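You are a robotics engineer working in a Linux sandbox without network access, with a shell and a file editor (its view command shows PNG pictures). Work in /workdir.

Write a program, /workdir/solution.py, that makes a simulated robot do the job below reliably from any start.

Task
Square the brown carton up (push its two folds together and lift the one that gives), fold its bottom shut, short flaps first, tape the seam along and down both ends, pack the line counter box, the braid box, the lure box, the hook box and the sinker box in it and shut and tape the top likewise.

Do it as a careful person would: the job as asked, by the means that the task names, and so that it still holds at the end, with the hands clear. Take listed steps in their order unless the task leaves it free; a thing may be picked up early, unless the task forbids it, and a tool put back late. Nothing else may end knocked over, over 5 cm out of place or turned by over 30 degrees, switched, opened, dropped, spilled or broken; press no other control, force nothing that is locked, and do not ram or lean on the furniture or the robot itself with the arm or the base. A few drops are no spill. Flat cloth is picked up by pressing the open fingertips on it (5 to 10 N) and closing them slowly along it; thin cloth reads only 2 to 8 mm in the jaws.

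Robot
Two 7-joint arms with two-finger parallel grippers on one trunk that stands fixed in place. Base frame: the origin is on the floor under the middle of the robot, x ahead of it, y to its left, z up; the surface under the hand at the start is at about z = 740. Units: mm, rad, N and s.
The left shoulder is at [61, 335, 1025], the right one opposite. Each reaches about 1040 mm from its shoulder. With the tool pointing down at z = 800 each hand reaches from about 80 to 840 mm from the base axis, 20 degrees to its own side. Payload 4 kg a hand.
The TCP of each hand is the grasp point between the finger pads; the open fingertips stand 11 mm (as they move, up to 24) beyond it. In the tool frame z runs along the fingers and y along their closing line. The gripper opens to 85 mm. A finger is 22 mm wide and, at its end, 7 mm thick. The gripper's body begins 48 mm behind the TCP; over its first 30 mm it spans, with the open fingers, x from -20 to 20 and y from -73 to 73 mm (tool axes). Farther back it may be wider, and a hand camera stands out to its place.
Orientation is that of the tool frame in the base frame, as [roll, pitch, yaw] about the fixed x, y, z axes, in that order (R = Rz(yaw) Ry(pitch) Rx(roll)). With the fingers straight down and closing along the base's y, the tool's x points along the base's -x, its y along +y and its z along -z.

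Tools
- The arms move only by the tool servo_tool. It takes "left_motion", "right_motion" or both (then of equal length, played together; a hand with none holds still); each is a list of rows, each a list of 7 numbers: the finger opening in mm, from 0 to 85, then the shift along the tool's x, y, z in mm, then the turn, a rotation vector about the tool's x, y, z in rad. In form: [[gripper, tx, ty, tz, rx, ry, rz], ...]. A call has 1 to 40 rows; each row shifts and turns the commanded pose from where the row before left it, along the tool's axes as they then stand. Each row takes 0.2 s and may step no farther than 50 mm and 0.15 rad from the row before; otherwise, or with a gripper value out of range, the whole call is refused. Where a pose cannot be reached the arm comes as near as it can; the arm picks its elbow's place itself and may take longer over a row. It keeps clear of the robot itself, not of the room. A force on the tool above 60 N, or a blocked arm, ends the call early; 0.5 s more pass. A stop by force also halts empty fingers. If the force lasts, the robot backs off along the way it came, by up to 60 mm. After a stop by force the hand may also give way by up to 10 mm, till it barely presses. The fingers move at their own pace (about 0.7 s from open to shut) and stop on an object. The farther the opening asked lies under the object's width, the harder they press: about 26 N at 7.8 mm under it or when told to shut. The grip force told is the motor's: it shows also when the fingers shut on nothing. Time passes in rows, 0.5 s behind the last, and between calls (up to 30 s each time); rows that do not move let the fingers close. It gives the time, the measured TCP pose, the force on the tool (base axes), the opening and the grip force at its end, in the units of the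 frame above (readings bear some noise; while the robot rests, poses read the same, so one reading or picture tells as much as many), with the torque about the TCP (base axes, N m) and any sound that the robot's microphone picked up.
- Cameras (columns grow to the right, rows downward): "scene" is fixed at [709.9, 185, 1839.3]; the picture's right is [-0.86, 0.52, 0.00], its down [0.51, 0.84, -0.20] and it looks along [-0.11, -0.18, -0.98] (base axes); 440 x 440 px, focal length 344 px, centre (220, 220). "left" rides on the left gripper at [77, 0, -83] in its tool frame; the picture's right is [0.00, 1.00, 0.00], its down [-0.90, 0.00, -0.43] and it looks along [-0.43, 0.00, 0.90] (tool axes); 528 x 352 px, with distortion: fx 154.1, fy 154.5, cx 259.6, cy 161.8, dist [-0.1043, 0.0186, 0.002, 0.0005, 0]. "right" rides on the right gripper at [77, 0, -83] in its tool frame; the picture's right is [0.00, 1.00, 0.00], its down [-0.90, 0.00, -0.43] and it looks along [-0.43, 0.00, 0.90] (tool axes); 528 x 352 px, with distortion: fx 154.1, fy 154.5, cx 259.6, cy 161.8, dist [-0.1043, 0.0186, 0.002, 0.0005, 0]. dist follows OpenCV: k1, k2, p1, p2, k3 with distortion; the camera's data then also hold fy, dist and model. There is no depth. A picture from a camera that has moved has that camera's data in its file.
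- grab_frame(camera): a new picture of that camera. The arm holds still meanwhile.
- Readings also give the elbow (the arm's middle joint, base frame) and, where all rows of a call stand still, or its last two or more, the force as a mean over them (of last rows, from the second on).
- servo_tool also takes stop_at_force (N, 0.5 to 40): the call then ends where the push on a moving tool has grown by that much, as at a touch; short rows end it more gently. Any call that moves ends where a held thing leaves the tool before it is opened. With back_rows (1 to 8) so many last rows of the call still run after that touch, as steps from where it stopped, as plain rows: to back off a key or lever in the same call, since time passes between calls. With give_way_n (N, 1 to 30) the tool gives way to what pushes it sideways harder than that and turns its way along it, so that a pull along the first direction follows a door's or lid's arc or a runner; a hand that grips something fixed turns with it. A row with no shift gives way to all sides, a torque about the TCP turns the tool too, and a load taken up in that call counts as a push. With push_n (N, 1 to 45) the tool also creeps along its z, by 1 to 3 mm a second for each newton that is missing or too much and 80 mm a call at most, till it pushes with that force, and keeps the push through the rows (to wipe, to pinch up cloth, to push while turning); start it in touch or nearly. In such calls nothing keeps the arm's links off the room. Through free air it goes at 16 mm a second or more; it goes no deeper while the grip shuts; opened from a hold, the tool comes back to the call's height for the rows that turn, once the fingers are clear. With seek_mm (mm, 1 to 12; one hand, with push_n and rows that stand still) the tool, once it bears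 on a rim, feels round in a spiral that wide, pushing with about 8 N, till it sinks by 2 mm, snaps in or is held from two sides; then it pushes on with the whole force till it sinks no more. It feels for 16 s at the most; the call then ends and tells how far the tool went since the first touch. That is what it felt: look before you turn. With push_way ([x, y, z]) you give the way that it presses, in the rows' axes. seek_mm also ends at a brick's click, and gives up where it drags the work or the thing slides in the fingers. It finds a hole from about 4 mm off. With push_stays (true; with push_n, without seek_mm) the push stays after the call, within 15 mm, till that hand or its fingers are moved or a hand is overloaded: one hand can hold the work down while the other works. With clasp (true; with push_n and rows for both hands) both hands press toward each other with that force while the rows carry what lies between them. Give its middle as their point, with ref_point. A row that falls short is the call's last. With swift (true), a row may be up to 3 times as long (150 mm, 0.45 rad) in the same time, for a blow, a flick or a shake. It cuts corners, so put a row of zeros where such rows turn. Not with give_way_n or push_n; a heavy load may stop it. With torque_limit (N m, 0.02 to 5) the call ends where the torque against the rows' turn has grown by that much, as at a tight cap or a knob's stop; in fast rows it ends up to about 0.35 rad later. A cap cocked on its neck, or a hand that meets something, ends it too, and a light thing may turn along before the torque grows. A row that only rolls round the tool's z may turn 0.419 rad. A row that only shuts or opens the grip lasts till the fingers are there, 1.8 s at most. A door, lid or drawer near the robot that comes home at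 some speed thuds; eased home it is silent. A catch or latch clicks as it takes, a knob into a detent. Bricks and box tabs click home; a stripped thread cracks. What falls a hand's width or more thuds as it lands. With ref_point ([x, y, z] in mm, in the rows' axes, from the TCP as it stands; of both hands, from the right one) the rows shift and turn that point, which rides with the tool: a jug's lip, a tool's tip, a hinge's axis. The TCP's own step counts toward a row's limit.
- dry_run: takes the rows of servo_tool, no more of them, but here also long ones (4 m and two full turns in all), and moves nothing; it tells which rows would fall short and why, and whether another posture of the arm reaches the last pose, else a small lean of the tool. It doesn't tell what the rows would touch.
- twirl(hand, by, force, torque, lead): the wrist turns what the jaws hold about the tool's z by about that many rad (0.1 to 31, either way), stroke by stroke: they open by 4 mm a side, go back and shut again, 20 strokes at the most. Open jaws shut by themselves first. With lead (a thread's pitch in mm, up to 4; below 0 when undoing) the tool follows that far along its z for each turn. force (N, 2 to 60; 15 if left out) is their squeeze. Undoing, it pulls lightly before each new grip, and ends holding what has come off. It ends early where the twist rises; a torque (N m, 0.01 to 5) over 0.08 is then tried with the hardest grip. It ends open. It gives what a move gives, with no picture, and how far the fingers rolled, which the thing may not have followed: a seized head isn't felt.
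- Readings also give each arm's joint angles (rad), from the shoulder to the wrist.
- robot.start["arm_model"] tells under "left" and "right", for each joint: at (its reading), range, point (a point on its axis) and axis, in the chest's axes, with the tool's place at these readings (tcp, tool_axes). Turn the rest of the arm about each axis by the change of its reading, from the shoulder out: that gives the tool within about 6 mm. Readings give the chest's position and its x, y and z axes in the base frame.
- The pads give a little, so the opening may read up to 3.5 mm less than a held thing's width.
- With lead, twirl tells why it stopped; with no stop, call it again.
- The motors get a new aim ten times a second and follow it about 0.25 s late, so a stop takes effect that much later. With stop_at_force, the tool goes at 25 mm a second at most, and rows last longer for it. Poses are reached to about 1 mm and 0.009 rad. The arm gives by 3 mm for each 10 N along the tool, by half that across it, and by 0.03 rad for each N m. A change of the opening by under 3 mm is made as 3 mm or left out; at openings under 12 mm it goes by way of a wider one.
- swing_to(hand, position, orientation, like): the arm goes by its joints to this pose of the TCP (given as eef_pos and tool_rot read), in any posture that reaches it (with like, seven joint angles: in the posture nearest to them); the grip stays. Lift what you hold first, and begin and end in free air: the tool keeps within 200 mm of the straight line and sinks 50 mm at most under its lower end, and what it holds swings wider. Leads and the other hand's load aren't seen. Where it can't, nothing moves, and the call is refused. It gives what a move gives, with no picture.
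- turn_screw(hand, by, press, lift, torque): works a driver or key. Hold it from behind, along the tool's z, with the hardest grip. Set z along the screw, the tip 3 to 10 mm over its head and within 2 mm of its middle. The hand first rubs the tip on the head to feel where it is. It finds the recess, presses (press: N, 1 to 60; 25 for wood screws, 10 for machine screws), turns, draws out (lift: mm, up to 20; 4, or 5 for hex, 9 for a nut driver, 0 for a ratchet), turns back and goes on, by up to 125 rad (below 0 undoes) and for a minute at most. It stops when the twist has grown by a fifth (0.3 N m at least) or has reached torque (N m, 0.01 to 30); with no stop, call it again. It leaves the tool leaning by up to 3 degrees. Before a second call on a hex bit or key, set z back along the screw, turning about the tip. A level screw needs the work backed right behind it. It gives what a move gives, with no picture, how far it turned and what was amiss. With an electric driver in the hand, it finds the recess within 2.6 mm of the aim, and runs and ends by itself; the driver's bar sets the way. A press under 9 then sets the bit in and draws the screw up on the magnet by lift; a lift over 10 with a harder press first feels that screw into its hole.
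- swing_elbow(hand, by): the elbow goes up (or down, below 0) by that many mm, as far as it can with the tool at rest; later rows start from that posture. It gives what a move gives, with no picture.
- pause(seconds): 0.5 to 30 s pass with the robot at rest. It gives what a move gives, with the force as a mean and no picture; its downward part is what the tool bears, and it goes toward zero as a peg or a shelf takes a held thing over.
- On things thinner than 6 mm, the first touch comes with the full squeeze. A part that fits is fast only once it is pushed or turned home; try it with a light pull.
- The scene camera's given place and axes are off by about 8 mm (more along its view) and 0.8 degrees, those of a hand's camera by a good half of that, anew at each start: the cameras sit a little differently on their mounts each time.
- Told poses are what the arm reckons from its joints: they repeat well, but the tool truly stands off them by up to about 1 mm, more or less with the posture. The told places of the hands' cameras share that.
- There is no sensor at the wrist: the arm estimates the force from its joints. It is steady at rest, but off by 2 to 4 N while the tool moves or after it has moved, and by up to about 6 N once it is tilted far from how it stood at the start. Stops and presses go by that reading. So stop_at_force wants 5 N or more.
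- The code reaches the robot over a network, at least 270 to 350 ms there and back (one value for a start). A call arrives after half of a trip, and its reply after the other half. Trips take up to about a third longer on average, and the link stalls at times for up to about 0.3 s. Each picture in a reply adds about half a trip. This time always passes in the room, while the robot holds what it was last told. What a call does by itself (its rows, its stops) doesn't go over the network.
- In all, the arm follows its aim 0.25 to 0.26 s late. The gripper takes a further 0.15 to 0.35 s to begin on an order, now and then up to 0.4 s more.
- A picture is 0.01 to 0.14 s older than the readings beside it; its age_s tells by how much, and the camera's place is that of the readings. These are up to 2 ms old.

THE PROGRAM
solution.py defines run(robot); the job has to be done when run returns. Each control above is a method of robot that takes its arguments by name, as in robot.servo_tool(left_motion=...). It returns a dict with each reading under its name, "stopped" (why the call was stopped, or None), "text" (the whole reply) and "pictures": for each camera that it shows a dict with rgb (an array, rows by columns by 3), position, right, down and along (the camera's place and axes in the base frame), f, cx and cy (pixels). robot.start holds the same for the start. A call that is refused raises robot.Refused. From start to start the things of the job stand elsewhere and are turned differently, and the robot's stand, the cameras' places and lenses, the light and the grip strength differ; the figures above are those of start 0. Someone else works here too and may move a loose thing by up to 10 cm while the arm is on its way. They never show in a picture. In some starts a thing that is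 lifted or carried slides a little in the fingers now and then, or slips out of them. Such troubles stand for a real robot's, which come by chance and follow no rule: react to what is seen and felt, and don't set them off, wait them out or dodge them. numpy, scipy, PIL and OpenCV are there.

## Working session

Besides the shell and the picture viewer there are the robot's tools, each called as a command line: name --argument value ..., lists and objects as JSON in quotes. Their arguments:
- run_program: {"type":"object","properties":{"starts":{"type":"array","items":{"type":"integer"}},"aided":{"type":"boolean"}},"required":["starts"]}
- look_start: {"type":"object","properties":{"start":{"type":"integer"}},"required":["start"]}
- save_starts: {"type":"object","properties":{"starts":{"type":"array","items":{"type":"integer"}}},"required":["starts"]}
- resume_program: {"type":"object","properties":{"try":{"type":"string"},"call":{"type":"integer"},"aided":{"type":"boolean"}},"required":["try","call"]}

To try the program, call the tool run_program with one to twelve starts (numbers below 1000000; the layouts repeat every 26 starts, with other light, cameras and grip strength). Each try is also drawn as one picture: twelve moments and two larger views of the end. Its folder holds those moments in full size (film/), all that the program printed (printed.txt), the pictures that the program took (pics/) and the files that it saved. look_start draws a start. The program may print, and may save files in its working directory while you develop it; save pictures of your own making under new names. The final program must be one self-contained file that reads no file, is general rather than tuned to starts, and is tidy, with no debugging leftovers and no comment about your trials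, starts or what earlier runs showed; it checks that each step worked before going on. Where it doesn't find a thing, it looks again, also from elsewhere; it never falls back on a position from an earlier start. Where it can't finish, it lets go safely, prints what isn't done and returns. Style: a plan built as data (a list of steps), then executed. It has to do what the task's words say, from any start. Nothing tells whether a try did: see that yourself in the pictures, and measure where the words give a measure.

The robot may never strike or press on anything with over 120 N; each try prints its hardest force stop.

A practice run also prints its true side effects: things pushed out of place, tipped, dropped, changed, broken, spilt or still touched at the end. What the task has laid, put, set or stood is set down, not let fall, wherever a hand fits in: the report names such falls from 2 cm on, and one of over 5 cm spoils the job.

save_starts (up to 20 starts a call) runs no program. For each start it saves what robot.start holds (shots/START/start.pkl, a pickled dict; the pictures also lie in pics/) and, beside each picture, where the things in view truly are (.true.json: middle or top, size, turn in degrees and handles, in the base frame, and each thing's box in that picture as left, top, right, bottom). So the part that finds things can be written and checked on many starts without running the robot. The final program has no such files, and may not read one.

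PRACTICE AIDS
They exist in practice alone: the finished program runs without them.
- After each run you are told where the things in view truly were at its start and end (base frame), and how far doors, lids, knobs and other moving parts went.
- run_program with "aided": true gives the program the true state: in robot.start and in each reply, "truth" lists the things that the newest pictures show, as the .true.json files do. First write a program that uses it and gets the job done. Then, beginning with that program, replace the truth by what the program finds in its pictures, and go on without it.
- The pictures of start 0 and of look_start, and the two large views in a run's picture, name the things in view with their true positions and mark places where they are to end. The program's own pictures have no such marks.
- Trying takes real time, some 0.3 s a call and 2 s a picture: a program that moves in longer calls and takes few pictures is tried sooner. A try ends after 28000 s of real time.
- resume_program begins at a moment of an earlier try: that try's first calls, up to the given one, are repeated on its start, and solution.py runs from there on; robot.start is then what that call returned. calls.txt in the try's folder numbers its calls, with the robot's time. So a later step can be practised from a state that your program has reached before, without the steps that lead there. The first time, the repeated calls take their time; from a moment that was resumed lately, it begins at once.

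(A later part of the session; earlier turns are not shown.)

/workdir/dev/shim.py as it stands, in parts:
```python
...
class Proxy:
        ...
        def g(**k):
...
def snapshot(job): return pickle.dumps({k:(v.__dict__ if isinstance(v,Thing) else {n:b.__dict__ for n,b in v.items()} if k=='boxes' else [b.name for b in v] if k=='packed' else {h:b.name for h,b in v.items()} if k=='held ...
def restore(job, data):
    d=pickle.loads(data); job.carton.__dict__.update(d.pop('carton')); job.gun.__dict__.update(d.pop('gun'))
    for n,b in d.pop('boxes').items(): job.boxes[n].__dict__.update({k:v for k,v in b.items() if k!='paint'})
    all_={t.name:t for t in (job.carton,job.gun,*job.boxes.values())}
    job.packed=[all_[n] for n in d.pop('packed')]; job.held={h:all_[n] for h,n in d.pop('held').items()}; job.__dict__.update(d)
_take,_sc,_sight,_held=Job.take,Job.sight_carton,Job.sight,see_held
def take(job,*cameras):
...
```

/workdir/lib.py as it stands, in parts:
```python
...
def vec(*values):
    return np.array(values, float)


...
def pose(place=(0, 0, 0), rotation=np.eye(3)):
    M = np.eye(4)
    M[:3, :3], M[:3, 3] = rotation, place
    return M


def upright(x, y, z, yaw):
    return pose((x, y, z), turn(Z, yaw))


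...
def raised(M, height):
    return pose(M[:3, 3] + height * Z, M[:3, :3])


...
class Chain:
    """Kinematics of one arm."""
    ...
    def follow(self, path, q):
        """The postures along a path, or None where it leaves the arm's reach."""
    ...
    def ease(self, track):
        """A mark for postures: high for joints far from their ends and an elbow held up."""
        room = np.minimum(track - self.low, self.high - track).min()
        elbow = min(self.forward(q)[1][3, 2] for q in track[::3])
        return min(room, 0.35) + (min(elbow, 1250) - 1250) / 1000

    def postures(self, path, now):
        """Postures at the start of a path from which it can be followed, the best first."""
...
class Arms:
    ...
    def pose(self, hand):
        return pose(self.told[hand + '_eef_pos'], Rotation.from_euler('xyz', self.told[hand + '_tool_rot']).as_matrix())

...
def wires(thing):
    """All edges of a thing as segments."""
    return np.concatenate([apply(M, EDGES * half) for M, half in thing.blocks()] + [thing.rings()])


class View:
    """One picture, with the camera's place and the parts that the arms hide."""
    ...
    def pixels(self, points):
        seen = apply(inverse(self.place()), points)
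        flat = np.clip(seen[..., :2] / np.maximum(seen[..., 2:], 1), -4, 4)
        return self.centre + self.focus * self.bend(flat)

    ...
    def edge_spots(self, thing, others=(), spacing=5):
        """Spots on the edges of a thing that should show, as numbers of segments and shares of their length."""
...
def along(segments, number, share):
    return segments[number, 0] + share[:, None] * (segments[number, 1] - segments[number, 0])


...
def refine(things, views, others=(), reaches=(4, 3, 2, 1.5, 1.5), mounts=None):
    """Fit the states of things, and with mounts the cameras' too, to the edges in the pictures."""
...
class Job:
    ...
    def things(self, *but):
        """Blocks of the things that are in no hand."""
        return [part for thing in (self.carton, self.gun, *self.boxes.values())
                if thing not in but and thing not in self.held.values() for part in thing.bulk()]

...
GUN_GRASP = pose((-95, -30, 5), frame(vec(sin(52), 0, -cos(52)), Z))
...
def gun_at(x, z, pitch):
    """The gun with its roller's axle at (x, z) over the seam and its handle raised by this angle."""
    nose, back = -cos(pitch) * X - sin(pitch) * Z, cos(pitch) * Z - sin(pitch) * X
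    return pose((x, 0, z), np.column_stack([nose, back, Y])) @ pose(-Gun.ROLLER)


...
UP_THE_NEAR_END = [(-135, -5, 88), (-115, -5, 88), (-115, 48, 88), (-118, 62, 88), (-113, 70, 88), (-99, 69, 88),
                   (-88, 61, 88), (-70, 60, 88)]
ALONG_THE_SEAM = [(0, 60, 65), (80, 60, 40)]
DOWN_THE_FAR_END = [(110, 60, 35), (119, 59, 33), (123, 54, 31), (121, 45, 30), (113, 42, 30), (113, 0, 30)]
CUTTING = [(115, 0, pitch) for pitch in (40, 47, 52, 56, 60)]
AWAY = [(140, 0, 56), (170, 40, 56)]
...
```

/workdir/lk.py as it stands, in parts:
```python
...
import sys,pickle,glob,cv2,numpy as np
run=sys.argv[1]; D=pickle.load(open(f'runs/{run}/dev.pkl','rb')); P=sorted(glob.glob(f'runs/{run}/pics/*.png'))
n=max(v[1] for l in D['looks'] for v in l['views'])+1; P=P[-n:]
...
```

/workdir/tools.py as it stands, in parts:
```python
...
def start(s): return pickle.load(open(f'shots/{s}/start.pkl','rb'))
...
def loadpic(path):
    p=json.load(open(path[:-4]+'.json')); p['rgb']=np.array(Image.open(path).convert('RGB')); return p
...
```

```bash
cd /workdir && export OMP_NUM_THREADS=1 && cat > /tmp/c.py <<'E'
import sys,pickle; sys.path.insert(0,'/workdir')
from lib import *
import tools
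np.set_printoptions(precision=1,suppress=True,linewidth=200)
ch=Chain(tools.start(4),'left'); G=upright(970,165,769,-47); g=G@GUN_GRASP
track=[(-165, 30, 88)] + UP_THE_NEAR_END + ALONG_THE_SEAM + DOWN_THE_FAR_END + CUTTING + AWAY
for x,y,yaw in ((510,120,90),(590,140,97),(640,50,95),(620,200,90),(670,60,100),(600,0,85),(580,200,80)):
  for z in (866,792):
    W=upright(x,y,z,yaw); T=[W@gun_at(*s)@GUN_GRASP for s in track]
    lift=raised(g@pose((0,0,-30)),150)
    path=[g,lift,raised(T[0],60)]+T+[raised(lift,80),g]
    out=[]
    for q in ch.postures(path,np.zeros(7))[:2]:
        t=ch.follow(path,q); out.append('%.2f %s q5 %s q6 %s q7 %s'%(ch.ease(t),q[4:],*[np.array([t[:,k].min(),t[:,k].max()]) for k in (4,5,6)]))
    print(x,y,yaw,z,*out,sep=' | ')
E
python /tmp/c.py
```

```text
510 | 120 | 90 | 866 | 0.17 [0.3 0.5 1. ] q5 [0.  1.1] q6 [0.5 1.4] q7 [0.9 2.7] | 0.05 [0.9 0.6 0.7] q5 [0.9 1.4] q6 [0.6 1.6] q7 [0.6 2.2]
510 | 120 | 90 | 792 | 0.03 [0.3 0.5 1. ] q5 [-0.1  1.2] q6 [0.1 1.3] q7 [0.9 2.8] | -0.03 [ 1.  -1.2 -1.4] q5 [1. 2.] q6 [-1.9 -1.1] q7 [-1.7  1.7]
590 | 140 | 97 | 866 | 0.11 [0.9 0.6 0.7] q5 [0.7 1.4] q6 [0.6 1.6] q7 [0.6 2.2] | 0.08 [0.3 0.5 1. ] q5 [-0.2  1.1] q6 [0.3 1.4] q7 [0.9 2.8]
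590 | 140 | 97 | 792 | 0.17 [0.3 0.5 1. ] q5 [0.1 1.2] q6 [0.1 1.3] q7 [0.9 2.6] | 0.11 [0.9 0.6 0.7] q5 [0.6 1.6] q6 [0.5 1.5] q7 [0.6 2.3]
640 | 50 | 95 | 866 | 0.12 [ 1.  -1.2 -1.4] q5 [1. 2.] q6 [-1.7 -1.2] q7 [-1.7  1.2] | 0.08 [0.3 0.5 1. ] q5 [-0.1  1.1] q6 [0.2 1.6] q7 [0.9 2.5]
640 | 50 | 95 | 792 | 0.17 [0.3 0.5 1. ] q5 [0.2 1.2] q6 [-0.1  1.4] q7 [0.8 2.2] | 0.13 [-0.3  0.5  1.4] q5 [-0.4  0.8] q6 [-0.   1.3] q7 [1.1 2.8]
620 | 200 | 90 | 866 | 0.08 [0.9 0.6 0.7] q5 [0.7 1.4] q6 [0.6 1.5] q7 [0.6 2.6] | 0.07 [-2.2 -0.6 -2.4] q5 [-2.4 -1.7] q6 [-1.5 -0.6] q7 [-2.6 -0.6]
620 | 200 | 90 | 792 | 0.04 [0.9 0.6 0.7] q5 [0.6 1.5] q6 [0.6 1.4] q7 [0.6 2.7] | 0.04 [-2.2 -0.6 -2.4] q5 [-2.4 -1.6] q6 [-1.4 -0.6] q7 [-2.6 -0.4]
670 | 60 | 100 | 866
670 | 60 | 100 | 792 | 0.19 [-0.3  0.5  1.4] q5 [-0.4  0.7] q6 [-0.2  1.4] q7 [1.1 2.6] | 0.14 [0.3 0.5 1. ] q5 [0.1 1.6] q6 [-0.4  1.5] q7 [0.9 2.1]
600 | 0 | 85 | 866 | 0.17 [0.3 0.5 1. ] q5 [-0.   1.2] q6 [0.3 1.5] q7 [0.9 2.6] | 0.11 [0.9 0.6 0.7] q5 [0.7 1.5] q6 [0.6 1.6] q7 [0.6 2.2]
600 | 0 | 85 | 792 | 0.17 [0.3 0.5 1. ] q5 [0.2 1.2] q6 [0.1 1.3] q7 [0.9 2.4] | 0.11 [0.9 0.6 0.7] q5 [0.6 1.5] q6 [0.4 1.5] q7 [0.6 2.2]
580 | 200 | 80 | 866 | 0.06 [-2.2 -0.6 -2.4] q5 [-2.3 -1.7] q6 [-1.4 -0.6] q7 [-2.6 -0.4] | -0.01 [0.9 0.6 0.7] q5 [0.8 1.4] q6 [0.6 1.4] q7 [0.6 2.8]
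580 | 200 | 80 | 792 | 0.03 [-2.2 -0.6 -2.4] q5 [-2.4 -1.6] q6 [-1.3 -0.6] q7 [-2.6 -0.3] | -0.08 [ 1.7 -0.8 -1.3] q5 [1.4 3. ] q6 [-1.7 -0.3] q7 [-1.7  1.4]
```

```bash
cd /workdir && cat > rv.py <<'E'
# replay of looks: job,views=load(run,k)
import sys,pickle,glob,json,cv2,numpy as np,types,functools
import lib,tools
from lib import *
np.set_printoptions(precision=1,suppress=True,linewidth=200)
_s=open('/workdir/dev/shim.py').read(); exec(_s[_s.index('def restore'):_s.index('_take,_sc')])
@functools.lru_cache(99)
def data(run):
    run=glob.glob(f'/workdir/runs/{run}*')[0]; D=pickle.load(open(run+'/dev.pkl','rb')); P=sorted(glob.glob(run+'/pics/*.png'),key=lambda p:int(p.split('/')[-1].split('_')[0]))
    return D,P[-(max(v[1] for l in D['looks'] for v in l['views'])+1):]
def load(run,k):
    D,P=data(run); l=D['looks'][k]; job=Job(types.SimpleNamespace(start=tools.start(4))); restore(job,l['job'])
    V=[]
    for cam,i,arms in l['views']:
        assert cam in P[i]; V.append(View(cam,tools.loadpic(P[i]),job.mounts,arms)); V[-1].path=P[i]
    return job,V,l
def draw(v,things,others=(),k=2):
    im=cv2.resize(cv2.imread(v.path),None,fx=k,fy=k,interpolation=cv2.INTER_CUBIC)
    for t in things:
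        for p in v.pixels(along(wires(t),*v.edge_spots(t,others,3))): cv2.circle(im,tuple(int(x) for x in (p+0.5)*k),1,(255,255,0),-1)
    return im
def sheet(ims,cols=2,crop=None):
    if crop: ims=[im[crop[1]:crop[3],crop[0]:crop[2]] for im in ims]
    h,w=max(i.shape[0] for i in ims),max(i.shape[1] for i in ims); ims=[np.pad(i,((0,h-i.shape[0]),(0,w-i.shape[1]),(0,0))) for i in ims]; ims+=[ims[0]*0]*(-len(ims)%cols)
    cv2.imwrite('/workdir/v.png',np.vstack([np.hstack(ims[i:i+cols]) for i in range(0,len(ims),cols)]))
E
grep -n "def loadpic" -A6 tools.py; cat > /tmp/c.py <<'E'
import sys; sys.path.insert(0,'/workdir')
from rv import *
job,V,l=load('035',3); g=job.gun
ims=[draw(V[0],[g],k=3)[0:700,400:1150]]
g.spread=vec(6,1,3,1,2,4); refine([g],V[:1],job.things(),(9,6,4,3,2,1.5)); print(g.state)
job2,V2,l=load('035',2); ims.append(draw(V2[1],[job2.gun],k=3)[0:700,400:1150]); sheet(ims)
E
python /tmp/c.py
```

```text
9:def loadpic(path):
10-    p=json.load(open(path[:-4]+'.json')); p['rgb']=np.array(Image.open(path).convert('RGB')); return p
11-def proj(p,X):
12-    X=np.asarray(X,float)-np.asarray(p['position'])
13-    z=X@np.asarray(p['along']); x=X@np.asarray(p['right'])/z; y=X@np.asarray(p['down'])/z
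14-    if 'dist' in p:
15-        k1,k2,p1,p2,k3=p['dist']; r2=x*x+y*y; g=1+k1*r2+k2*r2*r2+k3*r2**3
[ 4.9 -3.2 -3.   0.   0.7 -2.4]
```

View /workdir/v.png

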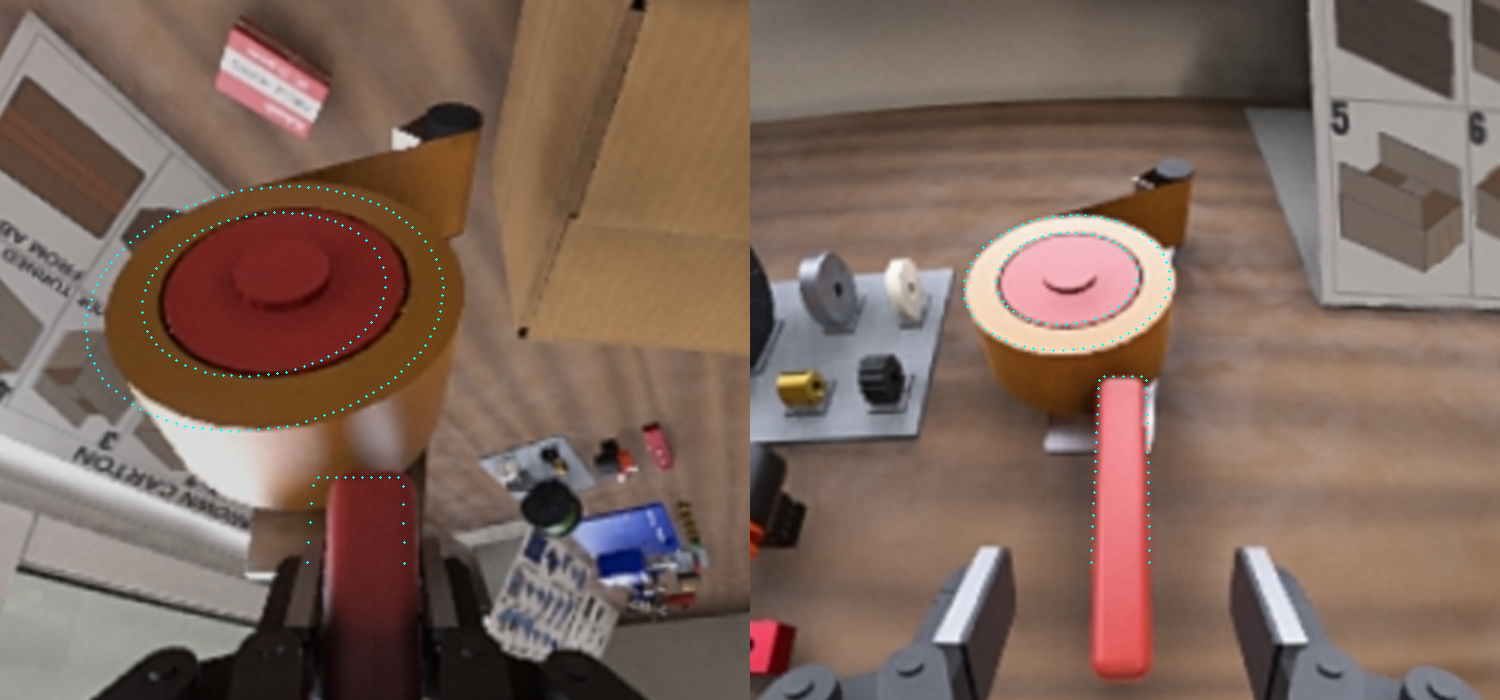

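```bash
cd /workdir && wc -l src/*
```

```text
  128 src/10_geometry.py
  299 src/20_arms.py
  119 src/30_things.py
  275 src/40_sight.py
  188 src/50_job.py
  189 src/60_square.py
  376 src/70_shut.py
  114 src/80_pack.py
   42 src/90_plan.py
 1730 total
```

```bash
cd /workdir && cat src/10_geometry* src/20_arms*
```

```text
"""Square a flat carton, shut and tape its bottom, pack five boxes and shut and tape its top.

Lengths are in mm, angles in degrees unless they are joint angles, and poses are 4 x 4
matrices in the base frame.  The job is the list PLAN at the end of this file.
"""
import itertools
import re

import cv2
import numpy as np
from scipy.spatial.transform import Rotation

HANDS = ('left', 'right')
SIDE = {'left': 1, 'right': -1}
TABLE = 740.0
X, Y, Z = np.eye(3)


class Trouble(Exception):
    """A step could not be done."""


# ---------------------------------------------------------------- geometry

def vec(*values):
    return np.array(values, float)


def unit(v):
    return np.asarray(v, float) / np.linalg.norm(v)


def sin(degrees):
    return np.sin(np.radians(degrees))


def cos(degrees):
    return np.cos(np.radians(degrees))


def from_rotvec(v):
    return cv2.Rodrigues(np.asarray(v, float))[0]


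def to_rotvec(R):
    return Rotation.from_matrix(R).as_rotvec()


def turn(axis, degrees):
    return from_rotvec(axis * np.radians(degrees))


def frame(z, x):
    """The rotation whose z axis is z and whose x axis is as near to x as it can be."""
    z = unit(z)
    x = unit(x - z * (x @ z))
    return np.column_stack([x, np.cross(z, x), z])


def pose(place=(0, 0, 0), rotation=np.eye(3)):
    M = np.eye(4)
    M[:3, :3], M[:3, 3] = rotation, place
    return M


def upright(x, y, z, yaw):
    return pose((x, y, z), turn(Z, yaw))


def yaw_of(M):
    return np.degrees(np.arctan2(M[1, 0], M[0, 0]))


def inverse(M):
    return pose(-M[:3, :3].T @ M[:3, 3], M[:3, :3].T)


def apply(M, points):
    return np.asarray(points, float) @ M[:3, :3].T + M[:3, 3]


def raised(M, height):
    return pose(M[:3, 3] + height * Z, M[:3, :3])


def between(A, B, share):
    step = to_rotvec(A[:3, :3].T @ B[:3, :3])
    return pose(A[:3, 3] + share * (B[:3, 3] - A[:3, 3]), A[:3, :3] @ from_rotvec(share * step))


def apart(A, B):
    """Distance and angle between two poses."""
    angle = np.linalg.norm(to_rotvec(A[:3, :3].T @ B[:3, :3]))
    return np.linalg.norm(B[:3, 3] - A[:3, 3]), np.degrees(angle)


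def in_steps(A, B, shift, angle):
    """How many steps of at most this shift and angle lead from A to B."""
    distance, turned = apart(A, B)
    return int(max(1, np.ceil(max(distance / shift, turned / angle) - 1e-6)))


def block(M, x, y, z):
    """A cuboid that spans these ranges in the frame M, as its middle's pose and half sizes."""
    low, high = np.array([x, y, z], float).T
    return M @ pose((low + high) / 2), np.abs(high - low) / 2


def rod(a, b, radius):
    M = pose(a, frame(b - a, vec(0.1, 0.2, 1)))
    return block(M, (-radius, radius), (-radius, radius), (0, np.linalg.norm(b - a)))


def distances(points, blocks):
    """Each point's distance from the nearest block, below 0 inside one."""
    nearest = np.full(len(points), 999.0)
    for M, half in blocks:
        out = np.abs((points - M[:3, 3]) @ M[:3, :3]) - half
        nearest = np.minimum(nearest, np.linalg.norm(np.maximum(out, 0), axis=1) + np.minimum(out.max(1), 0))
    return nearest


def outline(blocks, count=7):
    """Points along the edges of blocks."""
    steps = np.linspace(-1, 1, count)
    edges = np.array([np.roll((t, a, b), k) for t in steps for a in (-1, 1) for b in (-1, 1) for k in range(3)])
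    return np.concatenate([apply(M, edges * half) for M, half in blocks] + [np.empty((0, 3))])


# ---------------------------------------------------------------- the arms

WRIST = 309.5                 # from the wrist's centre to the TCP
LENS = vec(77, 0, -83)        # the hand camera in the tool frame
DOWN = frame(-Z, X)


def tip(opening):
    """How far the fingertips stand beyond the TCP."""
    return 24 - 57 * (1 - np.sqrt(1 - (opening / 114 - 0.11) ** 2))


def hand_at(place, rotation, point):
    """The tool pose that brings this point of the hand to a place."""
    return pose(place - rotation @ np.asarray(point, float), rotation)


def hand_on(place, normal, rotation, opening=0):
    """The tool pose in which the fingertips' nearest edge touches a surface."""
    stand_off = 11 * abs(normal @ rotation[:, 0]) + (opening / 2 + 7) * abs(normal @ rotation[:, 1])
    return hand_at(place + stand_off * normal, rotation, (0, 0, tip(opening)))


def camera_at(place, target, up=Z):
    return hand_at(place, frame(target - place, up), LENS)


def hand_points(opening):
    """Points on the hand's outline in the tool frame."""
    half, end = opening / 2, tip(opening)
    lower, upper = min(half + 33, 73), 63 + opening / 9
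    profile = np.array([(11, half, end), (11, half + 7, end), (11, half + 9, -12), (18, half + 12, -18),
                        (18, lower, -21), (18, upper, -78)])
    finger = [*np.linspace(profile[:-1], profile[1:], 4).reshape(-1, 3), (20, 15, -48)]
    fittings = [(88, 13, -82), (99, 13, -100), (-56, 22, -80), (-56, 22, -116), (84, 47, -140), (84, 47, -162)]
    return np.array([(sx * x, sy * y, z) for x, y, z in finger for sx in (1, -1) for sy in (1, -1)]
                    + [(x, sy * y, z) for x, y, z in fittings for sy in (1, -1)]
                    + [(39 * cos(a), 39 * sin(a), -s) for s in range(100, 290, 20) for a in range(0, 360, 45)], float)


class Chain:
    """Kinematics of one arm."""

    def __init__(self, start, hand):
        model = start['arm_model'][hand]
        chest = pose(start['chest position'], np.array(start['chest axes']).T)
        self.zero = np.array(model['at'])
        self.low, self.high = np.array(model['range']).T
        self.points = apply(chest, model['point'])
        self.axes = np.array([chest[:3, :3] @ unit(axis) for axis in model['axis']])
        x, _, z = np.array(model['tool_axes'])
        self.tool = chest @ pose(model['tcp'], frame(z, x))
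        self.shoulder = self.points[1]

    def forward(self, q):
        """The tool's pose, and each joint's place and axis."""
        R, shift = np.eye(3), np.zeros(3)
        points, axes = np.empty((7, 3)), np.empty((7, 3))
        for i in range(7):
            points[i], axes[i] = R @ self.points[i] + shift, R @ self.axes[i]
            R = R @ from_rotvec(self.axes[i] * (q[i] - self.zero[i]))
            shift = points[i] - R @ self.points[i]
        return pose(shift, R) @ self.tool, points, axes

    def solve(self, goal, q, rounds, centring=0.0):
        """Joint angles near q that reach the goal, or None."""
        low, high = self.low + 0.03, self.high - 0.03
        for k in range(rounds):
            M, points, axes = self.forward(q)
            error = np.r_[(goal[:3, 3] - M[:3, 3]) / 300, to_rotvec(goal[:3, :3] @ M[:3, :3].T)]
            if np.linalg.norm(error) < 1e-3 and (k > 8 or not centring):
                break
            J = np.vstack([np.cross(axes, M[:3, 3] - points).T / 300, axes.T])
            pull = -centring * ((2 * q - low - high) / (high - low)) ** 5 * (np.arange(7) != 3)
            for _ in range(2):
                step = pull + J.T @ np.linalg.solve(J @ J.T + 1e-3 * np.eye(6), error - J @ pull)
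                stuck = ((q >= high) & (step > 0)) | ((q <= low) & (step < 0))
                if not stuck.any():
                    break
                J = J * ~stuck
            q = np.clip(q + step * min(1, 0.4 / (np.abs(step).max() + 1e-9)), low, high)
        return q if np.linalg.norm(error) < 7e-3 else None

    def follow(self, path, q):
        """The postures along a path, or None where it leaves the arm's reach."""
        track = [q]
        for A, B in zip(path, path[1:]):
            count = in_steps(A, B, 60, 18)
            for i in range(count):
                q = self.solve(between(A, B, (i + 1) / count), q, 16)
                if q is None:
                    return None
                track.append(q)
        return np.array(track)

    def ease(self, track):
        """A mark for postures: high for joints far from their ends and an elbow held up."""
        room = np.minimum(track - self.low, self.high - track).min()
        elbow = min(self.forward(q)[1][3, 2] for q in track[::3])
        return min(room, 0.35) + (min(elbow, 1250) - 1250) / 1000

    def postures(self, path, now):
        """Postures at the start of a path from which it can be followed, the best first."""
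        seeds = [vec(a, 0.8, -a, 1.2, b, c, d) for a in (-0.5, 0.5) for b, c in ((0, 1), (0, -1), (1.8, 1), (-1.8, 1))
                 for d in (-1.8, 1.8)]
        found = []
        for seed in [now] + seeds:
            q = self.solve(path[0], seed, 60, centring=0.1)
            if q is not None and q[1] > -0.3 and all(np.abs(q - other).max() > 0.3 for _, other in found):
                track = self.follow(path, q)
                if track is not None:
                    found.append((self.ease(track) - 0.07 * np.abs(q - now)[:6].max() - 0.01 * abs(q - now)[6], q))
        return [q for _, q in sorted(found, key=lambda item: -item[0])]

    def legs(self, a, b):
        """The straight way between two postures, in pieces over which the tool keeps near a straight line."""
        if np.abs(b - a).max() < 1e-6:
            return []
        track = np.linspace(a, b, 3 + int(np.abs(b - a).max() / 0.1))
        places = np.array([self.forward(q)[0][:3, 3] for q in track])
        strays = np.linalg.norm(places - np.linspace(places[0], places[-1], len(track)), axis=1).max()
        if strays < 160 and places[:, 2].min() > places[[0, -1], 2].min() - 35:
            return [track]
        return self.legs(a, (a + b) / 2) + self.legs((a + b) / 2, b)

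    def spare_reach(self, *poses):
        """How much farther the arm could stretch at the worst of these tool poses."""
        return min(728 - np.linalg.norm(M[:3, 3] - WRIST * M[:3, 2] - self.shoulder) for M in poses)


class Arms:
    """Moves the two arms and keeps what they last told."""

    def __init__(self, robot, obstacles):
        self.robot, self.obstacles = robot, obstacles
        self.chain = {hand: Chain(robot.start, hand) for hand in HANDS}
        self.told = robot.start
        self.aim = {hand: self.pose(hand) for hand in HANDS}
        self.opening = dict.fromkeys(HANDS, 85)
        self.load = dict.fromkeys(HANDS, ())      # blocks in the tool frame of what each hand carries
        self.heard = ''

    def pose(self, hand):
        return pose(self.told[hand + '_eef_pos'], Rotation.from_euler('xyz', self.told[hand + '_tool_rot']).as_matrix())

    def joints(self, hand):
        return np.array(self.told[hand + '_joint angles'])

    def force(self, hand):
        return np.array(self.told[hand + '_force'])

    def width(self, hand):
        return self.told[hand + '_grip_width']

    def body(self, hand):
        """Blocks that hold the arm and its hand."""
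        M, joints = self.pose(hand), self.chain[hand].forward(self.joints(hand))[1]
        half = self.width(hand) / 2
        return [rod(joints[1], joints[3], 55), rod(joints[3], joints[5], 50),
                block(M, (-45, 45), (-45, 45), (-WRIST - 45, -80)), block(M, (-56, 99), (-30, 30), (-162, -85)),
                block(M, (-20, 20), (-72, 72), (-85, -15)),
                block(M, (-11, 11), (half, half + 9), (-15, 22)), block(M, (-11, 11), (-half - 9, -half), (-15, 22))]

    def note(self, reply):
        self.told = reply
        self.heard += ''.join(re.findall(r'heard:(.*)', reply['text']))

    def wait(self, seconds):
        for left in np.arange(seconds, 0, -30):
            self.note(self.robot.pause(seconds=float(min(left, 30))))

    def rows(self, hand, poses):
        steps = [inverse(A) @ B for A, B in zip([self.aim[hand]] + poses, poses)]
        return [[float(v) for v in (self.opening[hand], *S[:3, 3], *to_rotvec(S[:3, :3]))] for S in steps]

    def go(self, speed=150, spin=34, rest=0, guard=None, **ways):
        """Lead the named hands through poses together, at mm/s and degrees/s.  False if it ended early."""
        ways = {hand: way if isinstance(way, list) else [way] for hand, way in ways.items()}
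        plan = {hand: [self.aim[hand]] for hand in ways}
        for k in range(max(map(len, ways.values()))):
            legs = {hand: (plan[hand][-1], way[min(k, len(way) - 1)]) for hand, way in ways.items()}
            count = max(in_steps(*leg, speed / 5, spin / 5) for leg in legs.values())
            for hand, leg in legs.items():
                plan[hand] += [between(*leg, (i + 1) / count) for i in range(count)]
        plan = {hand: poses[1:] + poses[-1:] * rest for hand, poses in plan.items()}
        options = {'stop_at_force': guard} if guard else {}
        while all(plan.values()):
            self.note(self.robot.servo_tool(
                **{hand + '_motion': self.rows(hand, poses[:40]) for hand, poses in plan.items()}, **options))
            stop, short = self.told['stopped'], 'out of reach' in self.told['text']
            for hand, poses in plan.items():
                self.aim[hand] = self.pose(hand) if stop or short else poses[:40][-1]
            if not stop and not short:
                plan = {hand: poses[40:] for hand, poses in plan.items()}
            elif not short and 'left the tool' in stop and not any(self.load[hand] for hand in plan):
                # fingers that only push lose touch now and then, which is no reason to stop
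                row = max(0, int(re.search(r'row (\d+)', stop).group(1)) - 1)
                plan = {hand: [between(self.aim[hand], poses[row], s) for s in (0.34, 0.67)] + poses[row:]
                        for hand, poses in plan.items()}
            else:
                return False
        return True

    def move(self, **how):
        """As go, for a move that has to run to its end."""
        if not self.go(**how):
            raise Trouble('a move ended early (%s)' % (self.told['stopped'] or 'out of reach'))

    def grip(self, **openings):
        self.opening.update(openings)
        self.go(rest=4, **{hand: self.aim[hand] for hand in openings})

    def reaches(self, hand, path):
        """Whether the robot itself can follow a path from its present posture."""
        poses = [self.aim[hand]] + path
        legs = [i + 1 for i in range(len(path))]
        length = np.cumsum([apart(poses[i - 1], poses[i]) for i in legs], axis=0)
        count = min(40, int(((length[:, 0] < 3900) & (length[:, 1] < 700)).sum()))
        reply = self.robot.dry_run(**{hand + '_motion': self.rows(hand, path[:count])})
        return 'would fall short: row' not in reply['text']

    def clear(self, hand, track):
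        """Whether arm, hand and load keep off everything in these postures; near the ends less room will do."""
        other = HANDS[1 - HANDS.index(hand)]
        blocks = self.obstacles() + self.body(other) + [(self.pose(other) @ M, half) for M, half in self.load[other]]
        shape = np.vstack([hand_points(self.opening[hand]), outline(self.load[hand], 4)])
        points = []
        for q in track:
            M, joints, _ = self.chain[hand].forward(q)
            points.append([*np.linspace(joints[2], joints[3], 4), *np.linspace(joints[3], joints[5], 7), *apply(M, shape)])
        points = np.array(points)
        room = distances(points.reshape(-1, 3), blocks).reshape(len(track), -1)
        room = np.minimum(room[:, :11].min(axis=1) - 48, room[:, 11:].min(axis=1))
        needs = [min(room[end] - 3, room[end] / 2) + np.linalg.norm(points[:, 11] - points[end, 11], axis=1) / 5
                 for end in (0, -1)]
        return room[-1] > -5 and (room >= np.minimum(np.minimum(*needs), 25)).all()

    def aloft(self, hand, M, height):
        """A pose raised, and drawn towards the shoulder as far as it takes to stay within reach."""
        chain = self.chain[hand]
        toward = unit((chain.shoulder - M[:3, 3]) * (1, 1, 0))
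        poses = [pose(height * Z + back * toward) @ M for back in range(0, 200, 10)]
        return next((M for M in poses if chain.spare_reach(M) > 10), poses[-1])

    def travel(self, hand, path):
        """Bring a hand through free air to the start of a path, in a posture that suits all of the path."""
        for lift in (0, 130, 130):
            if lift:
                self.glide(hand, [self.aloft(hand, self.aim[hand], lift)], -1)
            if self.glide(hand, path, 0.1):
                return
            for lead in ([], *([self.aloft(hand, path[0], height)] for height in (90, 180))):
                if self.swing(hand, lead + path, 0, 0.5, 1) and (not lead or self.glide(hand, path, -1)):
                    return
            if self.glide(hand, path, -1):
                return
        raise Trouble('the %s arm finds no way to %s' % (hand, path[0][:3, 3].round()))

    def glide(self, hand, path, ease):
        """Go to the start of a path in the present posture, if that is good for it."""
        chain, start, goal = self.chain[hand], self.aim[hand], path[0]
        top = max(start[2, 3], goal[2, 3])
        for extra in (None, 0, 50, 100, 170):
            via = [] if extra is None else [self.aloft(hand, M, top + extra - M[2, 3]) for M in (start, goal)]
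            lead = chain.follow([start] + via + [goal], self.joints(hand))
            if lead is None or not self.clear(hand, lead):
                continue
            rest = chain.follow(path, lead[-1])
            if rest is not None and chain.ease(rest) > ease and self.reaches(hand, via + path):
                return self.go(**{hand: via + [goal]}, speed=220, spin=40)
        return False

    def swing(self, hand, path, *lifts):
        """Go to the start of a path by the joints, into a posture that is good for it.

        On the way the arm may be raised by some share towards a pose in which the hand is high above everything.
        """
        chain, now = self.chain[hand], self.joints(hand)
        for goal, lift in itertools.product(chain.postures(path, now)[:3], lifts):
            high = [q + lift * (vec(0, 0.3, 0, 1.3, 0, 0, 0) - q) * (0, 1, 0, 1, 0, 0, 0) for q in (now, goal)]
            legs = [leg for a, b in zip([now] + high, high + [goal]) for leg in chain.legs(a, b)]
            if not self.clear(hand, np.concatenate(legs)):
                continue
            for leg in legs:
                M = path[0] if leg is legs[-1] else chain.forward(leg[-1])[0]
                try:
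                    self.note(self.robot.swing_to(hand=hand, position=M[:3, 3].tolist(), like=leg[-1].tolist(),
                                                  orientation=Rotation.from_matrix(M[:3, :3]).as_euler('xyz').tolist()))
                except self.robot.Refused:
                    break
                self.aim[hand] = self.pose(hand) if self.told['stopped'] else M
                if self.told['stopped']:
                    return False
            else:
                return self.reaches(hand, path)
            if leg is not legs[0]:
                return False
        return False
```

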